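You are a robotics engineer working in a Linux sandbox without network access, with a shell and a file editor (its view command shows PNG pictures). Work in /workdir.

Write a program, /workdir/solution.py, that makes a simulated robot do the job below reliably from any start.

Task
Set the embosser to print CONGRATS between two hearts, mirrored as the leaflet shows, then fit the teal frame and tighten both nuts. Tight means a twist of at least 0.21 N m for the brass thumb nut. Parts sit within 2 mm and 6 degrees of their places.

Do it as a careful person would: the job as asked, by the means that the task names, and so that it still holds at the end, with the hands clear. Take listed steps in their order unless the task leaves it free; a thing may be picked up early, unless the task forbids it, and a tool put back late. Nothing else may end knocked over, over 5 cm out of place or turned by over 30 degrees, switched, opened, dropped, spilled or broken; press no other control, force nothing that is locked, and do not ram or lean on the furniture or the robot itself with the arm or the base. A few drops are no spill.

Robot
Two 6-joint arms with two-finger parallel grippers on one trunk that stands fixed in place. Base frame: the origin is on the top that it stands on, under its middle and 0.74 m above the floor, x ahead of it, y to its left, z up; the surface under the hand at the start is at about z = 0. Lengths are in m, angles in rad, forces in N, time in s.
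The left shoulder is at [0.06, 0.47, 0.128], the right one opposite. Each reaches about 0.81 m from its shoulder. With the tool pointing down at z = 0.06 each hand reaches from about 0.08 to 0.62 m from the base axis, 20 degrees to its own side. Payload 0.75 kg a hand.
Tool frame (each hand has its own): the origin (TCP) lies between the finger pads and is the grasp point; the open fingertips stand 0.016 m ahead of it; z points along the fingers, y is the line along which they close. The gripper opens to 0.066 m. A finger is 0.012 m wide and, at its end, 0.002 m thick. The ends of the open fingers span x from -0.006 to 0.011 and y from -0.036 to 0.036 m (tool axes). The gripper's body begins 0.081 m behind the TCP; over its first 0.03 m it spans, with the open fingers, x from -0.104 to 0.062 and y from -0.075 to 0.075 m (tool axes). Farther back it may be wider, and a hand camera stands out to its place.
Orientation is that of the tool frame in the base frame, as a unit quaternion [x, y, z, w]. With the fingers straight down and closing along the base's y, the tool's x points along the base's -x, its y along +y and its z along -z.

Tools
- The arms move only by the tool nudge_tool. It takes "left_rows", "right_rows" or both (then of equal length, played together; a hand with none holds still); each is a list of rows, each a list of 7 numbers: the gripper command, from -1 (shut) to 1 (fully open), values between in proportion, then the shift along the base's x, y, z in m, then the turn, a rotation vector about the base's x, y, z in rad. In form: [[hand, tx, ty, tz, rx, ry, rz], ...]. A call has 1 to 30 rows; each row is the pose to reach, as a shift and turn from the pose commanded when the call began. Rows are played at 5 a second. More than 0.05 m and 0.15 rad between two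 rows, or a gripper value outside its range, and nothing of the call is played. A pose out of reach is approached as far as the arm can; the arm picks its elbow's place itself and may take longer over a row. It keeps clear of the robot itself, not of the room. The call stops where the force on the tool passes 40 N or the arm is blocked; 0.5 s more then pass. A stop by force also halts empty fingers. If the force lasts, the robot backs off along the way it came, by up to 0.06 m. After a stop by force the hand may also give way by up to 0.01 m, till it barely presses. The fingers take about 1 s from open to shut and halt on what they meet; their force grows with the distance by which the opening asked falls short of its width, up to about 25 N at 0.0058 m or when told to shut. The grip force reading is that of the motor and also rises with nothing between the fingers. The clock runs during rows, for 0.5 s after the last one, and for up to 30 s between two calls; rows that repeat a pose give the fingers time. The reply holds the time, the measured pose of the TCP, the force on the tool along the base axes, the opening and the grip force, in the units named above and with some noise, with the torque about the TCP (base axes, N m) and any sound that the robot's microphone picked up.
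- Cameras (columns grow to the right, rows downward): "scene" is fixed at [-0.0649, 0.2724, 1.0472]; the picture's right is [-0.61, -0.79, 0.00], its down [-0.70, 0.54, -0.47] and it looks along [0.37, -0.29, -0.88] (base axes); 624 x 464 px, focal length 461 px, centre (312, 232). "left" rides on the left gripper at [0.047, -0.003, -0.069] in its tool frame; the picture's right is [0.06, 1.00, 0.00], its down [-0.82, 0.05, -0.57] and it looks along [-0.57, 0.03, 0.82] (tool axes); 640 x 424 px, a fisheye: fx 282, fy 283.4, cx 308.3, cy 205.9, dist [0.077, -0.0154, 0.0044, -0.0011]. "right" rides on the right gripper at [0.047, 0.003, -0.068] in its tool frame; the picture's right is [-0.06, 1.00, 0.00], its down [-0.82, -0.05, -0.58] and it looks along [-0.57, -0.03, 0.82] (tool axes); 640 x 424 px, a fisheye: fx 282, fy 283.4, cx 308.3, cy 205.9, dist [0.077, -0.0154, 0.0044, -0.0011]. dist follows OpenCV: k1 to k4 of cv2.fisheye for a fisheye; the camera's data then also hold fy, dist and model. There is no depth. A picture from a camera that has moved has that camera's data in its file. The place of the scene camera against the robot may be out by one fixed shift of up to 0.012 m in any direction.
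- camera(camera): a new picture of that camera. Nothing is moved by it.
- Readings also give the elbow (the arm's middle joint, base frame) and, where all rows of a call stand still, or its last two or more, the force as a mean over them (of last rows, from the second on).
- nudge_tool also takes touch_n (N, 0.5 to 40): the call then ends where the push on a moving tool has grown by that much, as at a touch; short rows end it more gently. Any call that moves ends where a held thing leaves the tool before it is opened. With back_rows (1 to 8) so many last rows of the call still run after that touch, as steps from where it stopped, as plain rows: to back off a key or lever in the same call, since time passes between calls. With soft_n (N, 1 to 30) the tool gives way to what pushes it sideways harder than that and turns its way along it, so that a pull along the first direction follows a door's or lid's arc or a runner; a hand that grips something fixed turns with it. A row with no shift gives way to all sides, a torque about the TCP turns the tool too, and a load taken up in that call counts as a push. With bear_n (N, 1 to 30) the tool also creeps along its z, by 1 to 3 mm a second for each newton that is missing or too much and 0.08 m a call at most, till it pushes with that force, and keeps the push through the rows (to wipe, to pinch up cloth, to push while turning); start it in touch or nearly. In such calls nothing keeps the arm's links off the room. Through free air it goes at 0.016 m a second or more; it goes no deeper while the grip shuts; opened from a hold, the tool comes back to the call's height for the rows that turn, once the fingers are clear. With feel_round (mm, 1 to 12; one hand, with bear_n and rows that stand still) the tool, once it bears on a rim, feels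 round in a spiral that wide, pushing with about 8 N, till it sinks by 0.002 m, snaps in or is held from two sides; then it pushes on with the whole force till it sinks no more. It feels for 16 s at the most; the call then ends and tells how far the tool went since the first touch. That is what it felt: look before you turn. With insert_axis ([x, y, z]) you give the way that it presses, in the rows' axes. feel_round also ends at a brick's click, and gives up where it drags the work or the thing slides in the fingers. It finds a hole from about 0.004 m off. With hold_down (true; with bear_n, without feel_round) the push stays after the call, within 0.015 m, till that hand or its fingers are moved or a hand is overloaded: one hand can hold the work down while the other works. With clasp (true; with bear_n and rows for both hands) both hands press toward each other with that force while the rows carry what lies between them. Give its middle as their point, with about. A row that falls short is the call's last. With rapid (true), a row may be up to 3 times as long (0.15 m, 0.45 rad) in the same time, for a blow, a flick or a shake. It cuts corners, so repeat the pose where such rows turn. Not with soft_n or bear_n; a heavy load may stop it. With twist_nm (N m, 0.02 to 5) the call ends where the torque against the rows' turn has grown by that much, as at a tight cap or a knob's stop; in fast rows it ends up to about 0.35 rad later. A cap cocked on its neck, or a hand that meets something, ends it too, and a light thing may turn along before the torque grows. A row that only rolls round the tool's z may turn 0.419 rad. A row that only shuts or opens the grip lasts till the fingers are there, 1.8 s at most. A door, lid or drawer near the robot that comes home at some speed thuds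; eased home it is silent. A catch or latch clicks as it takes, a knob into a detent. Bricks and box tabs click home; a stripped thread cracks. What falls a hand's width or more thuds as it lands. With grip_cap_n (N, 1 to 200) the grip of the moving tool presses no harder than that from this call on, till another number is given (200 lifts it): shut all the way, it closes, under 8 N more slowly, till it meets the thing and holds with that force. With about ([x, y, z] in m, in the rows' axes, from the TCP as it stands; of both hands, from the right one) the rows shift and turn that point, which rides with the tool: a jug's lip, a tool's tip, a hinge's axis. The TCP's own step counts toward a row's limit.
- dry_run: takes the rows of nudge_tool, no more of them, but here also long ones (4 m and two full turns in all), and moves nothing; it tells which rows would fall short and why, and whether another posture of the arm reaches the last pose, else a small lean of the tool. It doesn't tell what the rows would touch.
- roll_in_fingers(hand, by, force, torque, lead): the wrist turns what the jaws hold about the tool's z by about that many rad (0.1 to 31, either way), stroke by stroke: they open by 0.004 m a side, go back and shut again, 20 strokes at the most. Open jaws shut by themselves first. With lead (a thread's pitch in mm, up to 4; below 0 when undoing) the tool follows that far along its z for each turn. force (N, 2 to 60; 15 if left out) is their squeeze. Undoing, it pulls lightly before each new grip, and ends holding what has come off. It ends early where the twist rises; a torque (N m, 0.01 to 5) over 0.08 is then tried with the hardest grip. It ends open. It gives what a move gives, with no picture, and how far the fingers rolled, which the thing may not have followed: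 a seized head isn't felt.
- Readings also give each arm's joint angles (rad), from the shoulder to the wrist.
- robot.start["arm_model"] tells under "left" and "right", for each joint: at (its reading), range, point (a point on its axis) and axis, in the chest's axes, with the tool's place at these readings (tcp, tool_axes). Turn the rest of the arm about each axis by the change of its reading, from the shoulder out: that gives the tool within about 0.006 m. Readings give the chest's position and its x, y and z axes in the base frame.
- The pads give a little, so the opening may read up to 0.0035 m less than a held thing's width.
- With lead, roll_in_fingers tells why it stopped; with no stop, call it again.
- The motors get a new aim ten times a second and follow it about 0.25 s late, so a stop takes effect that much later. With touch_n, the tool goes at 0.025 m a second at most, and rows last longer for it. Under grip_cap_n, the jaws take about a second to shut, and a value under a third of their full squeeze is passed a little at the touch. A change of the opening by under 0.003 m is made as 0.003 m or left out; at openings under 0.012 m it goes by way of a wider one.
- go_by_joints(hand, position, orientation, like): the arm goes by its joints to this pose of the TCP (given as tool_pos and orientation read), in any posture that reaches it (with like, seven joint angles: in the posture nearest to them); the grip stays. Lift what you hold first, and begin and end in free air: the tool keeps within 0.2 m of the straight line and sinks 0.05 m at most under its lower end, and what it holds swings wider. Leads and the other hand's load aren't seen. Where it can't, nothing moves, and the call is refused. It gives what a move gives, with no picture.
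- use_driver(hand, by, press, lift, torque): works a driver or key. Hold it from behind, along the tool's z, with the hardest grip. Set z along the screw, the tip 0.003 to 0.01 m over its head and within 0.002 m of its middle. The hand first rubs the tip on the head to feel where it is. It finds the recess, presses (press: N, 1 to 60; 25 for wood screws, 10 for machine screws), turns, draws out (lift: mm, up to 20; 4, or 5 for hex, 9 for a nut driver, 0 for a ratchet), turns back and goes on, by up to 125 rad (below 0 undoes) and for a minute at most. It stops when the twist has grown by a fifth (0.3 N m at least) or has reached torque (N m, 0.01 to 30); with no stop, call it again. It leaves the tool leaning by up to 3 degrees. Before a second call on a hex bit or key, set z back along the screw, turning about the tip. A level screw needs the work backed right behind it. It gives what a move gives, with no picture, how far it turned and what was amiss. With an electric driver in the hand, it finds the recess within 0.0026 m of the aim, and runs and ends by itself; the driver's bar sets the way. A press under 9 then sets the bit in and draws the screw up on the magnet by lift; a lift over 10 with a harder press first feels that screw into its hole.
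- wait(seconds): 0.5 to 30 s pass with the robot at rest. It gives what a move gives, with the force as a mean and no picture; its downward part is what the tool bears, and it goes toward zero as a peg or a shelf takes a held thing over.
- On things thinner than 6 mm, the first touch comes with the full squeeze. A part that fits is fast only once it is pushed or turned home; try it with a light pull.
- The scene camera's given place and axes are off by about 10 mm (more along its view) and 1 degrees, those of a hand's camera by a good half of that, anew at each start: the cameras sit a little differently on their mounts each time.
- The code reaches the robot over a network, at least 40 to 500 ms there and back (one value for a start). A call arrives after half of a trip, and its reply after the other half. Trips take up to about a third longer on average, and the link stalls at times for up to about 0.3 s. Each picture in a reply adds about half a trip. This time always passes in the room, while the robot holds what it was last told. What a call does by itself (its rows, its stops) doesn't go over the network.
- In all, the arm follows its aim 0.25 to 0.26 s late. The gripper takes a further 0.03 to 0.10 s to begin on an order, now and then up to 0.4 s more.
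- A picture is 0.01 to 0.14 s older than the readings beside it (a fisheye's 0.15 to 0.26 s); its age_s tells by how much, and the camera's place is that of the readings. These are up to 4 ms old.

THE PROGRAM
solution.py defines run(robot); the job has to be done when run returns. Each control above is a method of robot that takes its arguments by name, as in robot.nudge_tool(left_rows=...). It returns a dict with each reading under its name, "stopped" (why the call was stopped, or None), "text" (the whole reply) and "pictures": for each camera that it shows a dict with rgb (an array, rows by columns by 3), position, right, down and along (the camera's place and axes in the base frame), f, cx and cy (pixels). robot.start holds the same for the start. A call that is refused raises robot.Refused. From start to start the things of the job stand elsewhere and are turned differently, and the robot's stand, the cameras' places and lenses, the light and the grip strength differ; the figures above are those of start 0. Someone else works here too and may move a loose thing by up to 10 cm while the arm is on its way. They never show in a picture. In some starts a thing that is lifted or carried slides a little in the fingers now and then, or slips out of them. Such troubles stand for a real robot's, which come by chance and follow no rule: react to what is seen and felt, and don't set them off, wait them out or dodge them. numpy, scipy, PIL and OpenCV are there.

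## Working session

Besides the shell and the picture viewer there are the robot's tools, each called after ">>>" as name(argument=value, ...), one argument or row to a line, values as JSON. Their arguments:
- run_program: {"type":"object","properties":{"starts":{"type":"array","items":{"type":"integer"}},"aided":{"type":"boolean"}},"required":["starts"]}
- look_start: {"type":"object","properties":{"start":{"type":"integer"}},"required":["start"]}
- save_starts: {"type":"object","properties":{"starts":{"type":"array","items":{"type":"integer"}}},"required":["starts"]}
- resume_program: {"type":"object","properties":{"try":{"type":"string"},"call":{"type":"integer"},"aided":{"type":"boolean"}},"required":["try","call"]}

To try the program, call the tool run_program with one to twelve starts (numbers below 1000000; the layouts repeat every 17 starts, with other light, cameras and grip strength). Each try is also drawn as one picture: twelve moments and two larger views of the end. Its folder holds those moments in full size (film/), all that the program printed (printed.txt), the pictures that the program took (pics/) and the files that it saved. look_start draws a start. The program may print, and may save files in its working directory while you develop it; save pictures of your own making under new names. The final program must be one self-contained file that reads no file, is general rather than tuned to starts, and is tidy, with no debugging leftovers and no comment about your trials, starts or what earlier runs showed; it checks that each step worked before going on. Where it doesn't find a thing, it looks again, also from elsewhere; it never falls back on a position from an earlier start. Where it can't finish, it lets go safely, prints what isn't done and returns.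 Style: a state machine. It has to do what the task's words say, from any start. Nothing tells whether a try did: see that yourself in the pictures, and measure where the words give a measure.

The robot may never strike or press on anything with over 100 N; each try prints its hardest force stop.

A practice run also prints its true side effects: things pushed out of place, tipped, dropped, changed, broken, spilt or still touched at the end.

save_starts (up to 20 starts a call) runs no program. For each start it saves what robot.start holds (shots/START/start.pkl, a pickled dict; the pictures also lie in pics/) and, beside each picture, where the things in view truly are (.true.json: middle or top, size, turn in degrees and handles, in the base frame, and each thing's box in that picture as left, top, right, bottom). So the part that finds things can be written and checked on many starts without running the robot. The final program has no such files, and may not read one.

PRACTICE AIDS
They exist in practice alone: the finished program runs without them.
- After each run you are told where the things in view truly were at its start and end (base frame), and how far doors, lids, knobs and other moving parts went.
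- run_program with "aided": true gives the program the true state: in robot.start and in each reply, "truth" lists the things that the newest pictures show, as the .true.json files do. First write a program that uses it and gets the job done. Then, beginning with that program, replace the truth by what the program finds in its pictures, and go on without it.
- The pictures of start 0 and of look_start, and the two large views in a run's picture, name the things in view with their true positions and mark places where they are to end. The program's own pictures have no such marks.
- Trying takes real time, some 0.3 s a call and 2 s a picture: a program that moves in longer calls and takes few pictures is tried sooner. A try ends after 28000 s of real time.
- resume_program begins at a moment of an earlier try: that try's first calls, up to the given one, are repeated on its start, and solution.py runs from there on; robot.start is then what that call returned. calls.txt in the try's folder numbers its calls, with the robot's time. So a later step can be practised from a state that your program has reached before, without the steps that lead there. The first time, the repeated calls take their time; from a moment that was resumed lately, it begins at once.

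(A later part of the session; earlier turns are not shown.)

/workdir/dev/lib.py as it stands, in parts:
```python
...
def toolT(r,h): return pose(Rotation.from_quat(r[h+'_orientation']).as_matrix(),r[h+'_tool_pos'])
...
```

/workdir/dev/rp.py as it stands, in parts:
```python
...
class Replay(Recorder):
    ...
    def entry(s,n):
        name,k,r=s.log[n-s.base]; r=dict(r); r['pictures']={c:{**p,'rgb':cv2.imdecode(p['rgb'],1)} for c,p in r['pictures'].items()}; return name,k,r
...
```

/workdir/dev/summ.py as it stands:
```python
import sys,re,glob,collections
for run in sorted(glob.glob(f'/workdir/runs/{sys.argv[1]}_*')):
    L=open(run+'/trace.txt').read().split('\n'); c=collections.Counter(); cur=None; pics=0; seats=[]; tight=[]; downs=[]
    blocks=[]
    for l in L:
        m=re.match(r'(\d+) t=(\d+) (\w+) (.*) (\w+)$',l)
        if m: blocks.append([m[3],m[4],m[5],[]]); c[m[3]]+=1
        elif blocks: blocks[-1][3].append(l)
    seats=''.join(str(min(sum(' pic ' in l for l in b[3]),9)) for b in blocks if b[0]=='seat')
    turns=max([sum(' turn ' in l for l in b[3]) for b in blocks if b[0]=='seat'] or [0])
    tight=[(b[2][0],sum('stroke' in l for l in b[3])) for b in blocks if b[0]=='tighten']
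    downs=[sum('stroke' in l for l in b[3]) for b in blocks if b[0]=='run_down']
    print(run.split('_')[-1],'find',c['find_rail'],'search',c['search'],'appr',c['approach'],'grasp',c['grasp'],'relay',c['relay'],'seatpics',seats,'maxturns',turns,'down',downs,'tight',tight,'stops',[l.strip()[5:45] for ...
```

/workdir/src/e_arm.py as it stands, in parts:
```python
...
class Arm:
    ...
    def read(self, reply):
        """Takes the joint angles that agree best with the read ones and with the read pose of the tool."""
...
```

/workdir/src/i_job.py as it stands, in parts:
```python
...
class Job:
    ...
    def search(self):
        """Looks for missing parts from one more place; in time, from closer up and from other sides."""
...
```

>>> run_program(
  starts=[126,127,128,129,130,131,132,133,134,135,138,142],
)

```text
start 126: the program ran to its end; ended at 1357 s after 599 calls; force stops 0; side effects: none; picture: runs/042_start126/film.png
truly, at the start (base frame, m): embosser rail middle [0.355, -0.18, 0.021], turned -84.0 degrees; heart tile middle [0.251, -0.18, 0.013], turned -143.0 degrees; letter c tile middle [0.211, -0.428, 0.013], turned -33.0 degrees; letter o tile middle [0.139, -0.213, 0.013], turned -131.0 degrees; letter n tile middle [0.182, 0.054, 0.013], turned 150.0 degrees; letter g tile middle [0.241, -0.006, 0.013], turned -6.0 degrees; letter r tile middle [0.306, -0.438, 0.013], turned 150.0 degrees; letter a tile middle [0.353, -0.456, 0.013], turned -148.0 degrees; letter t tile middle [0.497, -0.486, 0.013], turned -20.0 degrees; letter s tile middle [0.415, 0.1, 0.013], turned -122.0 degrees; heart tile middle [0.145, -0.132, 0.013], turned 14.0 degrees; clamp frame middle [0.443, -0.195, 0.005], turned -90.0 degrees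; brass thumb nut middle [0.44, 0.003, 0.009], turned 176.0 degrees; brass thumb nut middle [0.408, -0.485, 0.009], turned 143.0 degrees; brass bush middle [0.367, 0.184, 0.027], turned -90.0 degrees; spacer sleeve middle [0.429, 0.184, 0.066], turned -90.0 degrees
truly, at the end (base frame, m): embosser rail middle [0.352, -0.181, 0.021], turned -84.0 degrees; heart tile middle [0.361, -0.275, 0.027], turned -84.0 degrees; letter c tile middle [0.359, -0.254, 0.027], turned -84.0 degrees; letter o tile middle [0.357, -0.233, 0.027], turned 96.0 degrees; letter n tile middle [0.355, -0.213, 0.027], turned 96.0 degrees; letter g tile middle [0.353, -0.192, 0.027], turned -84.0 degrees; letter r tile middle [0.351, -0.171, 0.027], turned -84.0 degrees; letter a tile middle [0.349, -0.15, 0.027], turned -84.0 degrees; letter t tile middle [0.347, -0.129, 0.027], turned -84.0 degrees; letter s tile middle [0.345, -0.108, 0.027], turned 95.0 degrees; heart tile middle [0.343, -0.087, 0.027], turned -84.0 degrees; clamp frame middle [0.352, -0.181, 0.025], turned -85.0 degrees; brass thumb nut middle [0.338, -0.039, 0.039], turned 121.0 degrees; brass thumb nut middle [0.366, -0.324, 0.039], turned -33.0 degrees; bearing plate middle [0.243, 0.425, 0.005], turned -90.0 degrees; letter p tile middle [0.393, -0.4, 0.013], turned -97.0 degrees
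truly, parts that move: pink fudge box inner wall turns from 90 (shut) to 0 (open) degrees: -0 at the start, -0 to -0 on the way, -0 at the end
the right nut holds a twist of 0.28 N m
the left nut holds a twist of 0.26 N m
the job is done
errors [array([-0.4,  0.1, -0.2,  0.2,  0.4,  0.7]), array([ 0.1, -0.3,  0. ,  0.3, -0.8, -3.5])] clock 1356.8

start 127: the program ran to its end; ended at 1251 s after 567 calls; force stops 0; side effects: none; picture: runs/042_start127/film.png
truly, at the start (base frame, m): embosser rail middle [0.307, -0.14, 0.021], turned -88.0 degrees; heart tile middle [0.085, -0.124, 0.013], turned -25.0 degrees; letter c tile middle [0.204, -0.154, 0.013], turned 103.0 degrees; letter o tile middle [0.07, -0.281, 0.013], turned -179.0 degrees; letter n tile middle [0.128, -0.136, 0.013], turned 175.0 degrees; letter g tile middle [0.164, 0.099, 0.013], turned 20.0 degrees; letter r tile middle [0.238, -0.262, 0.013], turned -174.0 degrees; letter a tile middle [0.211, -0.112, 0.013], turned 109.0 degrees; letter t tile middle [0.23, -0.445, 0.013], turned 157.0 degrees; letter s tile middle [0.252, 0.063, 0.013], turned 31.0 degrees; heart tile middle [0.145, -0.081, 0.013], turned 58.0 degrees; clamp frame middle [0.394, -0.143, 0.005], turned -92.0 degrees; brass thumb nut middle [0.323, 0.095, 0.009], turned 88.0 degrees; brass thumb nut middle [0.415, -0.404, 0.009], turned 68.0 degrees; spacer sleeve middle [0.379, 0.234, 0.066], turned -90.0 degrees; brass bush middle [0.317, 0.234, 0.027], turned -90.0 degrees
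truly, at the end (base frame, m): embosser rail middle [0.306, -0.141, 0.021], turned -89.0 degrees; heart tile middle [0.303, -0.046, 0.027], turned -88.0 degrees; letter c tile middle [0.307, -0.214, 0.027], turned -89.0 degrees; letter o tile middle [0.307, -0.193, 0.027], turned 91.0 degrees; letter n tile middle [0.306, -0.173, 0.027], turned 91.0 degrees; letter g tile middle [0.305, -0.151, 0.027], turned -89.0 degrees; letter r tile middle [0.305, -0.13, 0.027], turned -89.0 degrees; letter a tile middle [0.305, -0.109, 0.027], turned -89.0 degrees; letter t tile middle [0.304, -0.088, 0.027], turned -89.0 degrees; letter s tile middle [0.303, -0.068, 0.027], turned 91.0 degrees; heart tile middle [0.308, -0.235, 0.027], turned -89.0 degrees; clamp frame middle [0.305, -0.14, 0.025], turned -89.0 degrees; brass thumb nut middle [0.302, 0.002, 0.039], turned 22.0 degrees; brass thumb nut middle [0.309, -0.284, 0.039], turned -114.0 degrees; hand wheel middle [0.403, 0.475, 0.014], turned 90.0 degrees; drive roller middle [0.379, 0.296, 0.068], turned -90.0 degrees
truly, parts that move: pink fudge box inner wall turns from 90 (shut) to 0 (open) degrees: -0 at the start, -0 to -0 on the way, -0 at the end
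the right nut holds a twist of 0.28 N m
the left nut holds a twist of 0.28 N m
the job is done
errors [array([-0.5, -0. , -0.7,  1.1,  1.8,  1.3]), array([ 1.2,  1.1, -1. , -4.3,  1.2,  1.2])] clock 1251.3

start 128: the program ran to its end; ended at 1465 s after 638 calls; force stops 0; side effects: none; picture: runs/042_start128/film.png
truly, at the start (base frame, m): embosser rail middle [0.319, -0.169, 0.021], turned -88.0 degrees; heart tile middle [0.163, -0.049, 0.013], turned 27.0 degrees; letter c tile middle [0.187, -0.185, 0.013], turned 54.0 degrees; letter o tile middle [0.043, -0.204, 0.013], turned 0.0 degrees; letter n tile middle [0.232, -0.133, 0.013], turned 80.0 degrees; letter g tile middle [0.21, -0.08, 0.013], turned 63.0 degrees; letter r tile middle [0.144, -0.366, 0.013], turned -46.0 degrees; letter a tile middle [0.194, 0.059, 0.013], turned 13.0 degrees; letter t tile middle [0.181, -0.246, 0.013], turned -158.0 degrees; letter s tile middle [0.236, 0.035, 0.013], turned -157.0 degrees; heart tile middle [0.211, -0.473, 0.013], turned 116.0 degrees; clamp frame middle [0.4, -0.189, 0.005], turned -91.0 degrees; brass thumb nut middle [0.307, 0.069, 0.009], turned 85.0 degrees; brass thumb nut middle [0.414, -0.405, 0.009], turned 115.0 degrees; letter p tile middle [0.343, -0.4, 0.013], turned -97.0 degrees; spacer sleeve middle [0.379, 0.184, 0.066], turned -90.0 degrees
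truly, at the end (base frame, m): embosser rail middle [0.316, -0.167, 0.021], turned -88.0 degrees; heart tile middle [0.319, -0.261, 0.027], turned -88.0 degrees; letter c tile middle [0.318, -0.24, 0.027], turned -88.0 degrees; letter o tile middle [0.317, -0.219, 0.027], turned -87.0 degrees; letter n tile middle [0.317, -0.198, 0.027], turned 93.0 degrees; letter g tile middle [0.316, -0.177, 0.027], turned -87.0 degrees; letter r tile middle [0.315, -0.156, 0.027], turned -88.0 degrees; letter a tile middle [0.314, -0.135, 0.027], turned -88.0 degrees; letter t tile middle [0.313, -0.115, 0.027], turned -88.0 degrees; letter s tile middle [0.312, -0.093, 0.027], turned 92.0 degrees; heart tile middle [0.312, -0.072, 0.027], turned -88.0 degrees; clamp frame middle [0.316, -0.166, 0.025], turned -88.0 degrees; brass thumb nut middle [0.31, -0.024, 0.039], turned 24.0 degrees; brass thumb nut middle [0.321, -0.31, 0.039], turned -124.0 degrees; letter p tile middle [0.343, -0.4, 0.013], turned -97.0 degrees; paper crimper leaflet middle [0.539, 0.425, 0.133], turned -90.0 degrees
the right nut holds a twist of 0.28 N m
the left nut holds a twist of 0.28 N m
the job is done
errors [array([ 0.8,  0.3, -0.5, -2.1, -0.2, -2.1]), array([-0.2,  0. , -0.6,  0.6,  0.1,  3.6])] clock 1464.8

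start 129: the program ran to its end; ended at 1678 s after 730 calls; force stops 0; side effects: none; picture: runs/042_start129/film.png
truly, at the start (base frame, m): embosser rail middle [0.358, -0.175, 0.021], turned -87.0 degrees; heart tile middle [0.273, 0.137, 0.013], turned 170.0 degrees; letter c tile middle [0.457, -0.507, 0.013], turned -123.0 degrees; letter o tile middle [0.229, -0.245, 0.013], turned 102.0 degrees; letter n tile middle [0.318, 0.024, 0.013], turned -21.0 degrees; letter g tile middle [0.336, 0.115, 0.013], turned -31.0 degrees; letter r tile middle [0.16, -0.139, 0.013], turned 152.0 degrees; letter a tile middle [0.226, -0.149, 0.013], turned 46.0 degrees; letter t tile middle [0.162, -0.331, 0.013], turned 124.0 degrees; letter s tile middle [0.26, -0.095, 0.013], turned 48.0 degrees; heart tile middle [0.251, -0.504, 0.013], turned -5.0 degrees; clamp frame middle [0.449, -0.186, 0.005], turned -90.0 degrees; brass thumb nut middle [0.403, 0.051, 0.009], turned -123.0 degrees; brass thumb nut middle [0.356, -0.466, 0.009], turned 92.0 degrees; brass bush middle [0.367, 0.184, 0.027], turned -90.0 degrees; spacer sleeve middle [0.429, 0.184, 0.066], turned -90.0 degrees
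truly, at the end (base frame, m): embosser rail middle [0.356, -0.175, 0.021], turned -88.0 degrees; heart tile middle [0.354, -0.08, 0.027], turned -89.0 degrees; letter c tile middle [0.358, -0.248, 0.027], turned -88.0 degrees; letter o tile middle [0.358, -0.227, 0.027], turned 92.0 degrees; letter n tile middle [0.357, -0.206, 0.027], turned -89.0 degrees; letter g tile middle [0.357, -0.185, 0.027], turned -88.0 degrees; letter r tile middle [0.356, -0.164, 0.027], turned -89.0 degrees; letter a tile middle [0.355, -0.143, 0.027], turned -88.0 degrees; letter t tile middle [0.355, -0.122, 0.027], turned -89.0 degrees; letter s tile middle [0.354, -0.102, 0.027], turned -88.0 degrees; heart tile middle [0.358, -0.269, 0.027], turned -88.0 degrees; clamp frame middle [0.357, -0.174, 0.025], turned -88.0 degrees; brass thumb nut middle [0.352, -0.032, 0.039], turned 180.0 degrees; brass thumb nut middle [0.36, -0.318, 0.039], turned -146.0 degrees; bearing plate middle [0.243, 0.425, 0.005], turned -90.0 degrees; letter p tile middle [0.393, -0.4, 0.013], turned -97.0 degrees
truly, parts that move: pink fudge box inner wall turns from 90 (shut) to 0 (open) degrees: -0 at the start, -0 to -0 on the way, -0 at the end; pink fudge box left front ear turns from 90 (shut) to 0 (open) degrees: -0 at the start, -0 to -0 on the way, -0 at the end
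the right nut holds a twist of 0.26 N m
the left nut holds a twist of 0.28 N m
the job is done
errors [array([-1. , -0.2, -0.4,  3.7, -1.2, -0.5]), array([ 1.1, -0.2,  0.4, -4.3, -1.3,  1.4])] clock 1677.5

start 130: the program ran to its end; ended at 1480 s after 702 calls; force stops 0; side effects: none; picture: runs/042_start130/film.png
truly, at the start (base frame, m): embosser rail middle [0.365, -0.082, 0.021], turned 94.0 degrees; heart tile middle [0.134, -0.093, 0.013], turned -25.0 degrees; letter c tile middle [0.219, -0.224, 0.013], turned -35.0 degrees; letter o tile middle [0.296, -0.106, 0.013], turned 154.0 degrees; letter n tile middle [0.327, 0.129, 0.013], turned 178.0 degrees; letter g tile middle [0.276, -0.209, 0.013], turned -57.0 degrees; letter r tile middle [0.221, -0.344, 0.013], turned -157.0 degrees; letter a tile middle [0.268, -0.409, 0.013], turned -19.0 degrees; letter t tile middle [0.388, -0.355, 0.013], turned 136.0 degrees; letter s tile middle [0.256, -0.019, 0.013], turned -146.0 degrees; heart tile middle [0.196, -0.109, 0.013], turned 37.0 degrees; clamp frame middle [0.477, -0.122, 0.005], turned -96.0 degrees; brass thumb nut middle [0.585, 0.172, 0.009], turned -168.0 degrees; brass thumb nut middle [0.503, -0.414, 0.009], turned 92.0 degrees; brass bush middle [0.417, 0.234, 0.027], turned -90.0 degrees; spacer sleeve middle [0.479, 0.234, 0.066], turned -90.0 degrees
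truly, at the end (base frame, m): embosser rail middle [0.364, -0.081, 0.021], turned 94.0 degrees; heart tile middle [0.358, 0.014, 0.027], turned -86.0 degrees; letter c tile middle [0.369, -0.154, 0.027], turned -86.0 degrees; letter o tile middle [0.368, -0.133, 0.027], turned 94.0 degrees; letter n tile middle [0.366, -0.112, 0.027], turned 94.0 degrees; letter g tile middle [0.365, -0.091, 0.027], turned -86.0 degrees; letter r tile middle [0.364, -0.07, 0.027], turned -86.0 degrees; letter a tile middle [0.362, -0.049, 0.027], turned -86.0 degrees; letter t tile middle [0.361, -0.029, 0.027], turned -86.0 degrees; letter s tile middle [0.359, -0.008, 0.027], turned 94.0 degrees; heart tile middle [0.371, -0.175, 0.027], turned -86.0 degrees; clamp frame middle [0.365, -0.08, 0.025], turned -86.0 degrees; brass thumb nut middle [0.355, 0.062, 0.039], turned 71.0 degrees; brass thumb nut middle [0.374, -0.224, 0.039], turned -91.0 degrees; bearing plate middle [0.293, 0.475, 0.005], turned -90.0 degrees; steel thumb nut middle [0.333, 0.335, 0.009], turned 90.0 degrees
truly, parts that move: pink fudge box inner wall turns from 90 (shut) to 0 (open) degrees: -0 at the start, -0 to -0 on the way, -0 at the end; pink fudge box wall top turns from 90 (shut) to 0 (open) degrees: -0 at the start, -0 to -0 on the way, -0 at the end
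the right nut holds a twist of 0.28 N m
the left nut holds a twist of 0.28 N m
the job is done
errors [array([ 2. , -0.1, -0. , -4.3, -2. ,  0.5]), array([ 0.6,  0.3, -0.7, -2.5,  0.4,  2.5])] clock 1479.7

start 131: the program ran to its end; ended at 672 s after 250 calls; force stops 0; side effects: none; picture: runs/042_start131/film.png
truly, at the start (base frame, m): embosser rail middle [0.364, -0.134, 0.021], turned -88.0 degrees; heart tile middle [0.26, -0.012, 0.013], turned 3.0 degrees; letter c tile middle [0.175, -0.257, 0.013], turned 53.0 degrees; letter o tile middle [0.555, -0.422, 0.013], turned 34.0 degrees; letter n tile middle [0.374, 0.081, 0.013], turned 173.0 degrees; letter g tile middle [0.189, -0.122, 0.013], turned 48.0 degrees; letter r tile middle [0.266, -0.43, 0.013], turned 4.0 degrees; letter a tile middle [0.269, -0.334, 0.013], turned -88.0 degrees; letter t tile middle [0.501, -0.474, 0.013], turned -98.0 degrees; letter s tile middle [0.271, 0.053, 0.013], turned -75.0 degrees; heart tile middle [0.134, -0.084, 0.013], turned 167.0 degrees; clamp frame middle [0.443, -0.145, 0.005], turned -90.0 degrees; brass thumb nut middle [0.441, 0.108, 0.009], turned 106.0 degrees; brass thumb nut middle [0.336, -0.405, 0.009], turned -100.0 degrees; letter p tile middle [0.393, -0.35, 0.013], turned -97.0 degrees; brass bush middle [0.367, 0.234, 0.027], turned -90.0 degrees
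truly, at the end (base frame, m): embosser rail middle [0.364, -0.134, 0.021], turned -88.0 degrees; heart tile middle [0.367, -0.228, 0.027], turned -88.0 degrees; letter c tile middle [0.366, -0.207, 0.027], turned -88.0 degrees; letter o tile middle [0.365, -0.186, 0.027], turned 92.0 degrees; letter n tile middle [0.27, -0.019, 0.009], turned -10.0 degrees; letter g tile middle [0.189, -0.122, 0.013], turned 48.0 degrees; letter r tile middle [0.266, -0.43, 0.013], turned 4.0 degrees; letter a tile middle [0.269, -0.334, 0.013], turned -88.0 degrees; letter t tile middle [0.501, -0.474, 0.013], turned -98.0 degrees; letter s tile middle [0.271, 0.053, 0.013], turned -75.0 degrees; heart tile middle [0.134, -0.084, 0.013], turned 167.0 degrees; clamp frame middle [0.443, -0.145, 0.005], turned -90.0 degrees; brass thumb nut middle [0.441, 0.108, 0.009], turned 106.0 degrees; brass thumb nut middle [0.336, -0.405, 0.009], turned -100.0 degrees; bearing plate middle [0.243, 0.475, 0.005], turned -90.0 degrees; steel thumb nut middle [0.283, 0.335, 0.009], turned 90.0 degrees
truly, parts that move: pink fudge box inner wall turns from 90 (shut) to 0 (open) degrees: -0 at the start, -0 to -0 on the way, -0 at the end; pink fudge box wall top turns from 90 (shut) to 0 (open) degrees: -0 at the start, -0 to -0 on the way, -0 at the end; pink fudge box left front ear turns from 90 (shut) to 0 (open) degrees: -0 at the start, -0 to -0 on the way, -0 at the end; pink fudge box left side turns from 90 (shut) to 0 (open) degrees: -0 at the start, -0 to -0 on the way, -0 at the end; pink fudge box right front ear turns from 90 (shut) to 0 (open) degrees: -0 at the start, -0 to -0 on the way, -0 at the end; pink fudge box front wall turns from 90 (shut) to 0 (open) degrees: -0 at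 the start, -0 to -0 on the way, -0 at the end
not done: tile 4 (N)
not done: tile 5 (G)
not done: tile 6 (R)
not done: tile 7 (A)
not done: tile 8 (T)
not done: tile 9 (S)
not done: tile 10 (heart)
not done: the frame
not done: the right nut
not done: the left nut
not found: N
errors [array([-0.5,  0.2, -0.5,  0.4,  1.5, -5.3]), array([ 1.1, -0.1, -0.1, -2.3, -1. ,  1.9])] clock 671.8

start 132: the program ran to its end; ended at 1406 s after 632 calls; force stops 0; side effects: none; picture: runs/042_start132/film.png
truly, at the start (base frame, m): embosser rail middle [0.322, -0.154, 0.021], turned -92.0 degrees; heart tile middle [0.323, 0.053, 0.013], turned -108.0 degrees; letter c tile middle [0.025, -0.094, 0.013], turned 75.0 degrees; letter o tile middle [0.361, -0.503, 0.013], turned 84.0 degrees; letter n tile middle [0.244, 0.07, 0.013], turned -114.0 degrees; letter g tile middle [0.202, -0.225, 0.013], turned 70.0 degrees; letter r tile middle [0.2, -0.447, 0.013], turned -161.0 degrees; letter a tile middle [0.385, -0.439, 0.013], turned -107.0 degrees; letter t tile middle [0.25, -0.216, 0.013], turned 76.0 degrees; letter s tile middle [0.233, -0.073, 0.013], turned 91.0 degrees; heart tile middle [0.161, -0.158, 0.013], turned 40.0 degrees; clamp frame middle [0.393, -0.145, 0.005], turned -90.0 degrees; brass thumb nut middle [0.464, 0.12, 0.009], turned 7.0 degrees; brass thumb nut middle [0.411, -0.361, 0.009], turned 76.0 degrees; letter p tile middle [0.343, -0.35, 0.013], turned -97.0 degrees; spacer sleeve middle [0.379, 0.234, 0.066], turned -90.0 degrees
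truly, at the end (base frame, m): embosser rail middle [0.32, -0.154, 0.021], turned -93.0 degrees; heart tile middle [0.325, -0.059, 0.027], turned -93.0 degrees; letter c tile middle [0.315, -0.227, 0.027], turned -93.0 degrees; letter o tile middle [0.317, -0.206, 0.027], turned 87.0 degrees; letter n tile middle [0.318, -0.185, 0.027], turned 87.0 degrees; letter g tile middle [0.319, -0.164, 0.027], turned -93.0 degrees; letter r tile middle [0.32, -0.143, 0.027], turned -93.0 degrees; letter a tile middle [0.322, -0.123, 0.027], turned -93.0 degrees; letter t tile middle [0.323, -0.102, 0.027], turned -93.0 degrees; letter s tile middle [0.324, -0.08, 0.027], turned 87.0 degrees; heart tile middle [0.314, -0.248, 0.027], turned -93.0 degrees; clamp frame middle [0.32, -0.153, 0.025], turned 87.0 degrees; brass thumb nut middle [0.328, -0.011, 0.039], turned 150.0 degrees; brass thumb nut middle [0.312, -0.296, 0.039], turned -115.0 degrees; hand wheel middle [0.403, 0.475, 0.014], turned 90.0 degrees; drive roller middle [0.379, 0.296, 0.068], turned -90.0 degrees
truly, parts that move: pink fudge box inner wall turns from 90 (shut) to 0 (open) degrees: -0 at the start, -0 to -0 on the way, -0 at the end
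the right nut holds a twist of 0.28 N m
the left nut holds a twist of 0.28 N m
the job is done
errors [array([ 3. ,  0.7, -0.4, -6.6, -1. ,  0.2]), array([ 0.8,  1.1, -1.5, -3.2,  2.4,  1.9])] clock 1406.3

start 133: the program ran to its end; ended at 1458 s after 585 calls; force stops 0; side effects: none; picture: runs/042_start133/film.png
truly, at the start (base frame, m): embosser rail middle [0.295, -0.153, 0.021], turned -90.0 degrees; heart tile middle [0.161, -0.185, 0.013], turned -8.0 degrees; letter c tile middle [0.229, -0.344, 0.013], turned 136.0 degrees; letter o tile middle [0.217, -0.181, 0.013], turned 24.0 degrees; letter n tile middle [0.187, 0.06, 0.013], turned 120.0 degrees; letter g tile middle [0.424, 0.093, 0.013], turned 23.0 degrees; letter r tile middle [0.189, -0.131, 0.013], turned -25.0 degrees; letter a tile middle [0.22, -0.036, 0.013], turned -98.0 degrees; letter t tile middle [0.161, -0.36, 0.013], turned 125.0 degrees; letter s tile middle [0.146, -0.012, 0.013], turned 141.0 degrees; heart tile middle [0.388, 0.137, 0.013], turned -110.0 degrees; clamp frame middle [0.398, -0.163, 0.005], turned -88.0 degrees; brass thumb nut middle [0.287, 0.092, 0.009], turned 128.0 degrees; brass thumb nut middle [0.395, -0.399, 0.009], turned -142.0 degrees; spacer sleeve middle [0.379, 0.234, 0.066], turned -90.0 degrees; brass bush middle [0.317, 0.234, 0.027], turned -90.0 degrees
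truly, at the end (base frame, m): embosser rail middle [0.294, -0.153, 0.021], turned -90.0 degrees; heart tile middle [0.293, -0.248, 0.027], turned -90.0 degrees; letter c tile middle [0.293, -0.226, 0.027], turned -91.0 degrees; letter o tile middle [0.294, -0.205, 0.027], turned -90.0 degrees; letter n tile middle [0.293, -0.185, 0.027], turned 90.0 degrees; letter g tile middle [0.294, -0.163, 0.027], turned -90.0 degrees; letter r tile middle [0.294, -0.143, 0.027], turned -90.0 degrees; letter a tile middle [0.294, -0.122, 0.027], turned -90.0 degrees; letter t tile middle [0.294, -0.1, 0.027], turned -91.0 degrees; letter s tile middle [0.294, -0.08, 0.027], turned 89.0 degrees; heart tile middle [0.294, -0.059, 0.027], turned -90.0 degrees; clamp frame middle [0.294, -0.152, 0.025], turned -90.0 degrees; brass thumb nut middle [0.295, -0.01, 0.039], turned 44.0 degrees; brass thumb nut middle [0.293, -0.296, 0.039], turned 36.0 degrees; drive roller middle [0.379, 0.296, 0.068], turned -90.0 degrees; bearing plate middle [0.193, 0.475, 0.005], turned -90.0 degrees
truly, parts that move: pink fudge box inner wall turns from 90 (shut) to 0 (open) degrees: -0 at the start, -0 to -0 on the way, -0 at the end; pink fudge box left front ear turns from 90 (shut) to 0 (open) degrees: -0 at the start, -0 to -0 on the way, -0 at the end
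the right nut holds a twist of 0.28 N m
the left nut holds a twist of 0.28 N m
the job is done
errors [array([-1.3, -0.1, -0.1,  4.3,  0.1, -0.5]), array([ 0.1, -0.4,  0.7, -1.9,  0.8,  2.5])] clock 1457.7

start 134: the program ran to its end; ended at 1498 s after 573 calls; force stops 0; side effects: none; picture: runs/042_start134/film.png
truly, at the start (base frame, m): embosser rail middle [0.301, -0.256, 0.021], turned -85.0 degrees; heart tile middle [0.258, 0.138, 0.013], turned -81.0 degrees; letter c tile middle [0.256, 0.019, 0.013], turned 59.0 degrees; letter o tile middle [0.191, -0.317, 0.013], turned 135.0 degrees; letter n tile middle [0.106, -0.188, 0.013], turned -40.0 degrees; letter g tile middle [0.082, -0.312, 0.013], turned 160.0 degrees; letter r tile middle [0.188, -0.221, 0.013], turned 6.0 degrees; letter a tile middle [0.316, -0.526, 0.013], turned 85.0 degrees; letter t tile middle [0.252, -0.526, 0.013], turned -31.0 degrees; letter s tile middle [0.159, -0.159, 0.013], turned 10.0 degrees; heart tile middle [0.208, -0.074, 0.013], turned 141.0 degrees; clamp frame middle [0.399, -0.279, 0.005], turned -90.0 degrees; brass thumb nut middle [0.346, 0.039, 0.009], turned 71.0 degrees; brass thumb nut middle [0.469, -0.502, 0.009], turned -147.0 degrees; idle roller middle [0.379, 0.554, 0.061], turned -90.0 degrees; paper crimper leaflet middle [0.539, 0.375, 0.133], turned -90.0 degrees
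truly, at the end (base frame, m): embosser rail middle [0.298, -0.256, 0.021], turned -86.0 degrees; heart tile middle [0.292, -0.162, 0.027], turned -86.0 degrees; letter c tile middle [0.303, -0.329, 0.027], turned -86.0 degrees; letter o tile middle [0.302, -0.308, 0.027], turned -86.0 degrees; letter n tile middle [0.3, -0.288, 0.027], turned -86.0 degrees; letter g tile middle [0.299, -0.266, 0.027], turned -86.0 degrees; letter r tile middle [0.297, -0.246, 0.027], turned -86.0 degrees; letter a tile middle [0.296, -0.225, 0.027], turned -86.0 degrees; letter t tile middle [0.294, -0.204, 0.027], turned -86.0 degrees; letter s tile middle [0.293, -0.183, 0.027], turned -86.0 degrees; heart tile middle [0.305, -0.35, 0.027], turned -86.0 degrees; clamp frame middle [0.297, -0.256, 0.025], turned -86.0 degrees; brass thumb nut middle [0.288, -0.114, 0.039], turned 18.0 degrees; brass thumb nut middle [0.308, -0.399, 0.039], turned 45.0 degrees; idle roller middle [0.379, 0.554, 0.061], turned -90.0 degrees; brass bush middle [0.317, 0.554, 0.027], turned -90.0 degrees
GRASP: stopped in row 7 (right hand): the held thing left the tool; the commanded pose is now the measured one
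the right nut holds a twist of 0.28 N m
the left nut holds a twist of 0.28 N m
the job is done
errors [array([ 1.8,  0. ,  0. , -3.7, -0.9,  1.8]), array([-2.2, -0.8,  0.6,  4.2,  1.7,  5. ])] clock 1498.0

start 135: the program ran to its end; ended at 1400 s after 674 calls; force stops 0; side effects: none; picture: runs/042_start135/film.png
truly, at the start (base frame, m): embosser rail middle [0.403, -0.158, 0.021], turned -89.0 degrees; heart tile middle [0.232, -0.081, 0.013], turned -135.0 degrees; letter c tile middle [0.33, -0.128, 0.013], turned 48.0 degrees; letter o tile middle [0.367, -0.447, 0.013], turned -110.0 degrees; letter n tile middle [0.533, 0.11, 0.013], turned -153.0 degrees; letter g tile middle [0.453, 0.151, 0.013], turned -66.0 degrees; letter r tile middle [0.569, -0.435, 0.013], turned -160.0 degrees; letter a tile middle [0.295, -0.312, 0.013], turned 111.0 degrees; letter t tile middle [0.229, -0.432, 0.013], turned 170.0 degrees; letter s tile middle [0.337, 0.118, 0.013], turned -165.0 degrees; heart tile middle [0.296, -0.184, 0.013], turned 30.0 degrees; clamp frame middle [0.49, -0.159, 0.005], turned -83.0 degrees; brass thumb nut middle [0.427, 0.036, 0.009], turned 89.0 degrees; brass thumb nut middle [0.463, -0.422, 0.009], turned -171.0 degrees; letter e tile middle [0.288, -0.265, 0.013], turned -86.0 degrees; letter p tile middle [0.443, -0.35, 0.013], turned -97.0 degrees
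truly, at the end (base frame, m): embosser rail middle [0.397, -0.159, 0.021], turned -88.0 degrees; heart tile middle [0.393, -0.065, 0.027], turned -87.0 degrees; letter c tile middle [0.4, -0.232, 0.027], turned -87.0 degrees; letter o tile middle [0.399, -0.212, 0.027], turned -87.0 degrees; letter n tile middle [0.398, -0.191, 0.027], turned 92.0 degrees; letter g tile middle [0.397, -0.17, 0.027], turned -88.0 degrees; letter r tile middle [0.396, -0.149, 0.027], turned -88.0 degrees; letter a tile middle [0.396, -0.128, 0.027], turned -87.0 degrees; letter t tile middle [0.395, -0.107, 0.027], turned -88.0 degrees; letter s tile middle [0.394, -0.086, 0.027], turned 93.0 degrees; heart tile middle [0.401, -0.253, 0.027], turned -88.0 degrees; clamp frame middle [0.397, -0.158, 0.025], turned -88.0 degrees; brass thumb nut middle [0.391, -0.016, 0.039], turned 43.0 degrees; brass thumb nut middle [0.403, -0.302, 0.039], turned -51.0 degrees; bearing plate middle [0.293, 0.475, 0.005], turned -90.0 degrees; steel thumb nut middle [0.333, 0.615, 0.009], turned 90.0 degrees
truly, parts that move: pink fudge box inner wall turns from 90 (shut) to 0 (open) degrees: -0 at the start, -0 to -0 on the way, -0 at the end; pink fudge box wall top turns from 90 (shut) to 0 (open) degrees: -0 at the start, -0 to -0 on the way, -0 at the end
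the right nut holds a twist of 0.28 N m
the left nut holds a twist of 0.28 N m
the job is done
errors [array([ 0.1,  0.1,  0.2, -4. ,  1.6, -2. ]), array([ 1.3,  0.4, -1.3, -0. , -2.8,  1.6])] clock 1400.3

start 138: the program ran to its end; ended at 1409 s after 628 calls; force stops 0; side effects: none; picture: runs/042_start138/film.png
truly, at the start (base frame, m): embosser rail middle [0.401, -0.161, 0.021], turned -99.0 degrees; heart tile middle [0.242, 0.044, 0.013], turned 11.0 degrees; letter c tile middle [0.239, -0.204, 0.013], turned 9.0 degrees; letter o tile middle [0.504, -0.404, 0.013], turned -119.0 degrees; letter n tile middle [0.56, 0.083, 0.013], turned -43.0 degrees; letter g tile middle [0.217, -0.058, 0.013], turned 122.0 degrees; letter r tile middle [0.414, -0.444, 0.013], turned -101.0 degrees; letter a tile middle [0.306, -0.225, 0.013], turned -9.0 degrees; letter t tile middle [0.38, -0.38, 0.013], turned -116.0 degrees; letter s tile middle [0.463, 0.087, 0.013], turned 12.0 degrees; heart tile middle [0.331, -0.462, 0.013], turned 114.0 degrees; clamp frame middle [0.493, -0.195, 0.005], turned -90.0 degrees; brass thumb nut middle [0.505, 0.053, 0.009], turned -86.0 degrees; brass thumb nut middle [0.516, -0.475, 0.009], turned 28.0 degrees; letter p tile middle [0.443, -0.4, 0.013], turned -97.0 degrees; letter e tile middle [0.288, -0.315, 0.013], turned -86.0 degrees
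truly, at the end (base frame, m): embosser rail middle [0.398, -0.162, 0.021], turned -98.0 degrees; heart tile middle [0.412, -0.068, 0.027], turned -98.0 degrees; letter c tile middle [0.387, -0.234, 0.027], turned -98.0 degrees; letter o tile middle [0.391, -0.213, 0.027], turned -98.0 degrees; letter n tile middle [0.393, -0.193, 0.027], turned 82.0 degrees; letter g tile middle [0.397, -0.171, 0.027], turned -98.0 degrees; letter r tile middle [0.4, -0.151, 0.027], turned -98.0 degrees; letter a tile middle [0.403, -0.131, 0.027], turned -98.0 degrees; letter t tile middle [0.406, -0.109, 0.027], turned -98.0 degrees; letter s tile middle [0.409, -0.089, 0.027], turned -99.0 degrees; heart tile middle [0.385, -0.255, 0.027], turned -98.0 degrees; clamp frame middle [0.399, -0.161, 0.025], turned -98.0 degrees; brass thumb nut middle [0.419, -0.02, 0.039], turned -126.0 degrees; brass thumb nut middle [0.378, -0.303, 0.039], turned 139.0 degrees; bearing plate middle [0.293, 0.425, 0.005], turned -90.0 degrees; letter e tile middle [0.288, -0.315, 0.013], turned -86.0 degrees
truly, parts that move: pink fudge box inner wall turns from 90 (shut) to 0 (open) degrees: -0 at the start, -0 to -0 on the way, -0 at the end
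the right nut holds a twist of 0.28 N m
the left nut holds a twist of 0.28 N m
the job is done
errors [array([ 0.4,  0.2, -0.7,  2.1, -2.4, -0.7]), array([-1.4, -0.6,  0.5,  0.3,  1.3, -1.6])] clock 1408.9

start 142: the program ran to its end; ended at 1635 s after 647 calls; force stops 0; side effects: none; picture: runs/042_start142/film.png
truly, at the start (base frame, m): embosser rail middle [0.411, -0.162, 0.021], turned -91.0 degrees; heart tile middle [0.176, 0.048, 0.013], turned 179.0 degrees; letter c tile middle [0.236, -0.315, 0.013], turned -162.0 degrees; letter o tile middle [0.5, -0.471, 0.013], turned 80.0 degrees; letter n tile middle [0.25, -0.123, 0.013], turned 101.0 degrees; letter g tile middle [0.335, 0.041, 0.013], turned 54.0 degrees; letter r tile middle [0.34, -0.142, 0.013], turned -88.0 degrees; letter a tile middle [0.289, -0.221, 0.013], turned -175.0 degrees; letter t tile middle [0.615, -0.417, 0.013], turned -29.0 degrees; letter s tile middle [0.157, -0.17, 0.013], turned 103.0 degrees; heart tile middle [0.297, -0.098, 0.013], turned -21.0 degrees; clamp frame middle [0.49, -0.124, 0.005], turned -88.0 degrees; brass thumb nut middle [0.388, 0.123, 0.009], turned 123.0 degrees; brass thumb nut middle [0.4, -0.49, 0.009], turned 60.0 degrees; letter e tile middle [0.288, -0.265, 0.013], turned -86.0 degrees; brass bush middle [0.417, 0.234, 0.027], turned -90.0 degrees
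truly, at the end (base frame, m): embosser rail middle [0.405, -0.163, 0.021], turned -90.0 degrees; heart tile middle [0.405, -0.069, 0.027], turned -90.0 degrees; letter c tile middle [0.405, -0.236, 0.027], turned -90.0 degrees; letter o tile middle [0.405, -0.216, 0.027], turned 90.0 degrees; letter n tile middle [0.405, -0.195, 0.027], turned 90.0 degrees; letter g tile middle [0.406, -0.173, 0.027], turned -90.0 degrees; letter r tile middle [0.405, -0.153, 0.027], turned -90.0 degrees; letter a tile middle [0.405, -0.132, 0.027], turned -90.0 degrees; letter t tile middle [0.406, -0.111, 0.027], turned -90.0 degrees; letter s tile middle [0.406, -0.09, 0.027], turned 90.0 degrees; heart tile middle [0.405, -0.257, 0.027], turned -90.0 degrees; clamp frame middle [0.405, -0.162, 0.025], turned -90.0 degrees; brass thumb nut middle [0.405, -0.02, 0.039], turned -46.0 degrees; brass thumb nut middle [0.406, -0.306, 0.039], turned -123.0 degrees; letter p tile middle [0.443, -0.35, 0.013], turned -97.0 degrees; pink fudge box inner wall middle [0.325, -0.654, 0.002], turned to -0.0 degrees (shut 90.0, open 0.0)
truly, parts that move: pink fudge box inner wall turns from 90 (shut) to 0 (open) degrees: -0 at the start, -0 to -0 on the way, -0 at the end; pink fudge box wall top turns from 90 (shut) to 0 (open) degrees: -0 at the start, -0 to -0 on the way, -0 at the end; pink fudge box left front ear turns from 90 (shut) to 0 (open) degrees: -0 at the start, -0 to -0 on the way, -0 at the end
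the right nut holds a twist of 0.28 N m
the left nut holds a twist of 0.28 N m
the job is done
errors [array([-1.4, -0.2, -0.3,  3.3, -0.1, -1.4]), array([ 0.8, -0.5,  0.4, -1.8, -2.1, -1.5])] clock 1634.4
```

```bash
cd /workdir; python3 dev/summ.py 042; grep -n "tile 4" runs/042_start131/trace.txt | head -12; awk '/tile 4/{f=1} f' runs/042_start131/trace.txt | head -32 | cut -c1-200
```

```text
start126 find 1 search 0 appr 15 grasp 15 relay 2 seatpics 1111112111222 maxturns 10 down [14, 15] tight [('r', 8), ('r', 10)] stops []
start127 find 1 search 1 appr 15 grasp 14 relay 1 seatpics 1121112111222 maxturns 12 down [14, 14] tight [('r', 8), ('l', 8)] stops []
start128 find 1 search 0 appr 15 grasp 15 relay 2 seatpics 1111111131222 maxturns 12 down [14, 14] tight [('r', 8), ('l', 8)] stops []
start129 find 1 search 4 appr 18 grasp 16 relay 3 seatpics 1211211332226 maxturns 18 down [14, 14] tight [('r', 11), ('l', 8)] stops []
start130 find 1 search 0 appr 15 grasp 15 relay 2 seatpics 11413129212322 maxturns 55 down [14, 15] tight [('r', 8), ('l', 8)] stops []
start131 find 1 search 51 appr 5 grasp 4 relay 1 seatpics 131 maxturns 14 down [] tight [] stops []
start132 find 1 search 0 appr 16 grasp 15 relay 2 seatpics 1111111131223 maxturns 17 down [14, 14] tight [('r', 8), ('l', 8)] stops []
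start133 find 1 search 0 appr 16 grasp 16 relay 3 seatpics 1111111111323 maxturns 9 down [14, 14] tight [('r', 8), ('l', 8)] stops []
start134 find 1 search 0 appr 18 grasp 16 relay 2 seatpics 1111111111223 maxturns 9 down [14, 15] tight [('r', 8), ('r', 8)] stops ['stopped in row 7 (right hand): the held ']
start135 find 1 search 0 appr 16 grasp 16 relay 3 seatpics 1111111122623 maxturns 13 down [14, 15] tight [('r', 8), ('r', 9)] stops []
start138 find 1 search 0 appr 15 grasp 15 relay 2 seatpics 1123112111223 maxturns 21 down [14, 16] tight [('r', 8), ('r', 8)] stops []
start142 find 1 search 2 appr 16 grasp 14 relay 1 seatpics 1111111121227 maxturns 12 down [14, 16] tight [('r', 8), ('r', 8)] stops []
95:114 t=230 approach tile 4 (N) right
97:118 t=245 grasp tile 4 (N) left
99:121 t=252 choose tile 4 (N) left
100:121 t=252 relay tile 4 (N) left
102:127 t=265 choose tile 4 (N) left
104:127 t=265 approach tile 4 (N) left
106:131 t=281 choose tile 4 (N) right
107:131 t=281 search tile 4 (N) right
109:133 t=284 choose tile 4 (N) right
110:133 t=284 search tile 4 (N) right
112:135 t=287 choose tile 4 (N) right
113:135 t=287 search tile 4 (N) right
114 t=230 approach tile 4 (N) right
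   pic 118 left rail:70/74 parts ESA♥GRPnT[N]n
118 t=245 grasp tile 4 (N) left
   opening 0.0178
121 t=252 choose tile 4 (N) left
121 t=252 relay tile 4 (N) left
   pic 123 left rail:20/22! frame:51/65 N:54/79 parts E[S]A♥GRPnTn held [  14.6   -0.     3.8   -7.  -938.4  -18.6]
127 t=265 choose tile 4 (N) left
   grip right [275.2 -20.8   0. ] direct True cost 0.2 open 0.038 q [1.13, 0.61, 1.35, -0.01, 1.16, 1.36] cpu 0.2
127 t=265 approach tile 4 (N) left
   pic 131 right rail:59/60 frame:84/107 parts E[S]A♥[G]RPnTn
131 t=281 choose tile 4 (N) right
131 t=281 search tile 4 (N) right
   pic 133 right rail:89/89 frame:76/94 parts E[S]A♥GRPnTn
133 t=284 choose tile 4 (N) right
133 t=284 search tile 4 (N) right
   pic 135 right rail:226/233 frame:66/92 ♥:73/83 C:86/95 O:108/129 parts ESA♥GR[P]nTn
135 t=287 choose tile 4 (N) right
135 t=287 search tile 4 (N) right
   pic 138 right  parts ESA♥GRPn[T]n
138 t=298 choose tile 4 (N) right
138 t=298 search tile 4 (N) right
   pic 141 right rail:82/88 frame:76/97 parts ESA[♥][G]RPnTn[♥]
141 t=310 choose tile 4 (N) right
141 t=310 search tile 4 (N) right
   pic 144 right rail:32/52 frame:55/119! parts ESA♥GRPnTn♥
144 t=319 choose tile 4 (N) right
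144 t=319 search tile 4 (N) right
   pic 147 right rail:231/241 frame:117/160 O:114/120 parts ESA♥GRPnT[n]♥
147 t=329 choose tile 4 (N) right
147 t=329 search tile 4 (N) right
   pic 149 right rail:126/127 frame:169/215 ♥:91/101 C:102/116 O:86/111 parts ESA♥[G]RPnTn♥
```

```bash
cd /workdir && awk '/tile 4/{f=1} f' runs/042_start131/trace.txt | head -0; sed -n 92,94p runs/042_start131/trace.txt; python3 dev/rp.py 042_start131 1 None 2 -118 -123 123 -131; python3 - <<'EOF'
exec(open('/workdir/dev/rp.py').read().split("if __name__")[0])
R=Replay('042_start131')
for n in range(118,129):
    nm,k,r=R.entry(n)
    if nm!='camera':
        T=toolT(r,'left'); print(n,nm,len(k.get('left_rows',[])),(T[:3,3]*1e3).round(1),'z axis',T[:3,2].round(2),'open',r['left_opening'],'F',r['left_wrist_force'],r.get('sound',''), r['text'][-120:] if 'thud' in r['text'] else '')
EOF
```

```text
   done True [-0.4 -0.1 -0.2 -1.6  4.1 27.6]
114 t=230 choose tile 3 (O) right
   grip left [373.4  79.6   0. ] direct False cost 12.1 open 0.038 q [0.87, 0.62, 1.33, 0.04, 1.21, 0.7] cpu 0.4
119 nudge_tool 14 [375.3  83.8  24.8] z axis [-0. -0. -1.] open 0.038 F [1.6, -2.0, 3.3]  
120 nudge_tool 2 [374.7  85.   23.8] z axis [-0. -0. -1.] open 0.0178 F [3.0, -3.0, 5.4]  
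121 nudge_tool 9 [374.1  85.8  65.9] z axis [-0.1 -0.  -1. ] open 0.0178 F [0.1, -1.0, -4.1]  
122 nudge_tool 12 [277.4 -15.3 114.2] z axis [-0.1  0.  -1. ] open 0.0178 F [-6.4, 14.2, -2.5]  
124 nudge_tool 15 [276.2  -6.2  21.5] z axis [ 0.8 -0.1 -0.6] open 0.0178 F [-0.4, -1.9, 1.9]  
125 nudge_tool 6 [276.4  -7.4  17.1] z axis [ 0.8 -0.1 -0.6] open 0.0178 F [0.0, -3.3, 4.5]  
126 nudge_tool 2 [275.9  -6.8  15.7] z axis [ 0.8 -0.1 -0.6] open 0.0318 F [-0.8, -3.2, 2.3]  
127 nudge_tool 9 [275.2  -7.9  59.8] z axis [ 0.8 -0.1 -0.6] open 0.0318 F [-0.5, -1.9, -5.1]  
128 nudge_tool 30 [296.6 465.5 268. ] z axis [-0. -0. -1.] open 0.0318 F [5.8, -1.8, 4.5]  
```

View /workdir/dev/a.png

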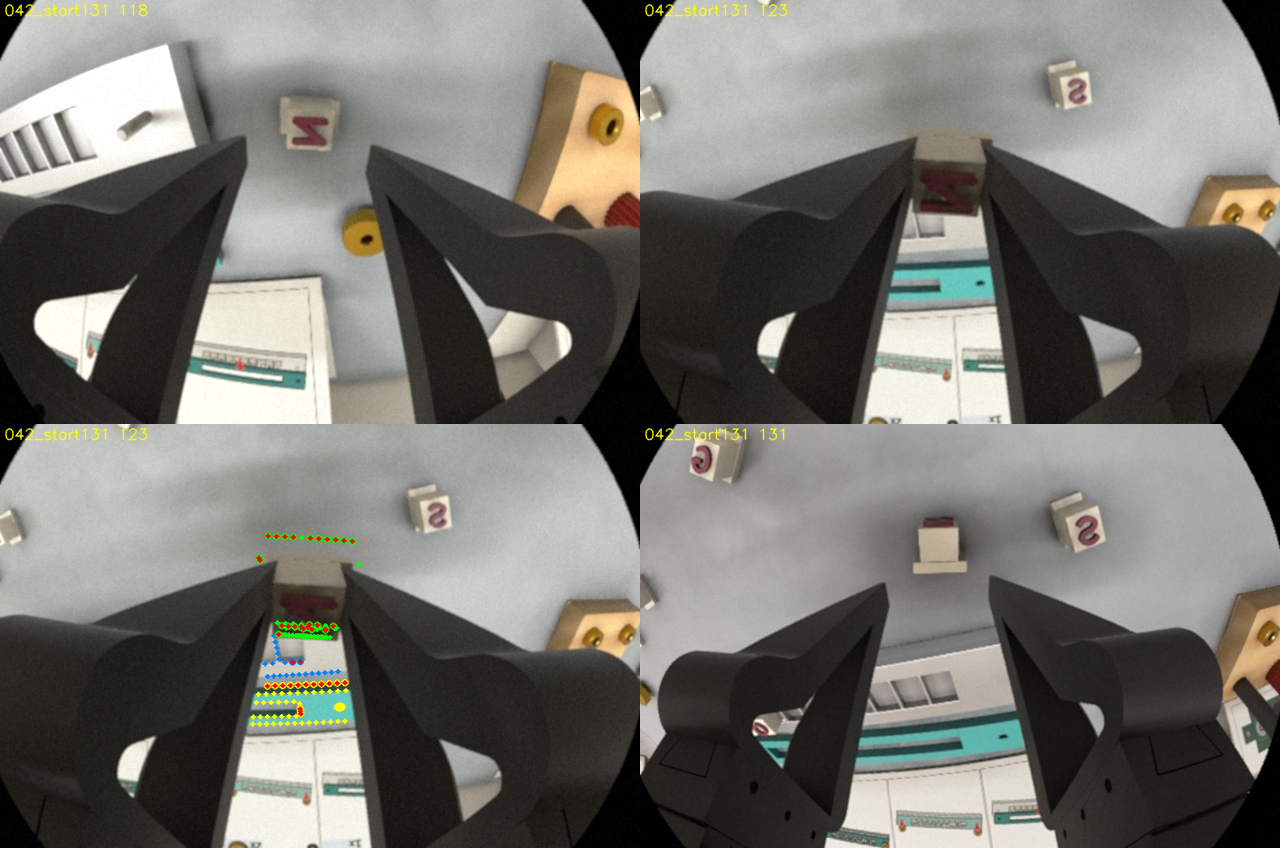

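```bash
cd /workdir && sed -n '/^STROKES/,$p' src/c_parts.py | sed -n '16,200p'; for f in runs/0[34]*/trace.txt; do awk -v f=$f '/^[0-9]+ t=/{s=$0} /STOP.*(held thing|fingers are empty)/{print f, s}' $f; done; echo; for f in runs/0[34]*/trace.txt; do python3 - $f <<'EOF'
import sys,re
for l in open(sys.argv[1]):
    if re.match(r'\d+ t=',l): s=l.strip()
    m=re.search(r'pic (\d+).*held \[(.*)\]',l)
    if m and abs(float(m[2].split()[4]))>200: print(sys.argv[1][5:-10],s,'pic',m[1],[round(float(x)) for x in m[2].split()])
EOF
done | head -40
```

```text
class Glyph:
    """The raised, mirrored letter of a tile: as a drawing, and as an outline together with the tile's body."""

    SIZE, CELL = 240, 0.1 * MM
    PATCH = np.stack([*np.meshgrid(*[np.linspace(-9.3, 9.3, 32) * MM] * 2), np.zeros((32, 32))], -1)

    def __init__(self, letter):
        self.letter = letter
        ink = np.zeros((self.SIZE, self.SIZE), np.uint8)

        def cells(points):
            return np.round((mm(*points) * (-1, 1) / self.CELL + self.SIZE / 2) * 16).astype(np.int32)

        cv2.polylines(ink, [cells(stroke) for stroke in STROKES[letter]], False, 1, 22, shift=4)
        if letter == "♥":
            cv2.fillPoly(ink, [cells(HEART)], 1, shift=4)
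        self.ink = ink.astype(np.float32)
        self.soft = cv2.GaussianBlur(self.ink, (0, 0), 8)
        self.middle = np.r_[(np.argwhere(ink).mean(0)[::-1] - self.SIZE / 2) * self.CELL, 0]
        self.outline = self._body()
        rise = np.gradient(cv2.GaussianBlur(self.ink, (0, 0), 3))
        for contour in cv2.findContours(ink, cv2.RETR_LIST, cv2.CHAIN_APPROX_NONE)[0]:
            for z, every, facing in ((LETTER_TOP, 11, (1, 1, 0.15)), (LETTER_FOOT, 26, (-1, -1, 0))):
                u, v = contour[::every, 0].T
                inward = unit(np.stack([rise[1][v, u], rise[0][v, u], 0.0 * u], 1))
                points = np.stack([u - self.SIZE / 2, v - self.SIZE / 2, 0 * u], 1) * self.CELL + z * UP
                self.outline.add(points, np.cross(UP, inward), inward, (inward + UP) * facing, "red")

    @staticmethod
    def _body():
        body = Outline(TILE_BOXES)
        (x, y, top), (_, foot, rim) = TILE_BOXES[0][1], TILE_BOXES[1][1]
        for s in (-1, 1):
            edges = [((-x, s * y, top), (x, s * y, top)), ((s * x, -y, top), (s * x, y, top)),
                     ((-x, s * foot, rim), (x, s * foot, rim)), ((-x, s * foot, 0), (x, s * foot, 0)),
                     ((s * x, -foot, 0), (s * x, foot, 0))]
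            edges += [((s * x, t * y, rim), (s * x, t * y, top)) for t in (-1, 1)]
            for a, b in edges:
                body.line(a, b, 2.2 * MM, tag=BODY)
        return body

    def drawn(self, points):
        cells = (points[..., :2] / self.CELL + self.SIZE / 2).astype(np.float32)
        return cv2.remap(self.soft, cells[..., 0], cells[..., 1], cv2.INTER_LINEAR)

    def likeness(self, photo, T):
        """Correlation between the picture and this letter on a tile with the pose T in the camera."""
        points = self.PATCH + LETTER_TOP * UP
        ray = points - inv(T)[:3, 3]
        ray /= np.maximum(-ray[..., 2:], 1e-3)
        drawing = np.max([self.drawn(points + ray * depth) for depth in mm(0, 1.1, 2.2)], 0)
        return float(standard(drawing) @ standard(photo.sample("red", photo.lens.project(apply(T, points)))))


def standard(patch):
    return unit(patch.ravel() - patch.mean())
runs/036_start101/trace.txt 319 t=759 carry the right nut right
runs/037_start109/trace.txt 312 t=762 carry the right nut right
runs/037_start113/trace.txt 328 t=746 carry the right nut right
runs/039_start100/trace.txt 36 t=97 grasp the right nut right
runs/039_start62/trace.txt 188 t=487 grasp the right nut right
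runs/039_start62/trace.txt 227 t=574 grasp the right nut right
runs/040_start102/trace.txt 82 t=188 grasp the right nut right
runs/040_start104/trace.txt 40 t=98 grasp the right nut right
runs/040_start105/trace.txt 55 t=124 grasp the right nut right
runs/042_start134/trace.txt 298 t=750 grasp the right nut right

036_start101 385 t=959 carry the right nut right pic 387 [-12, 0, 2, -8, 802, -2]
036_start101 387 t=964 relay the right nut right pic 389 [-9, 1, -1, 53, 645, 25]
042_start131 121 t=252 relay tile 4 (N) left pic 123 [15, 0, 4, -7, -938, -19]
```

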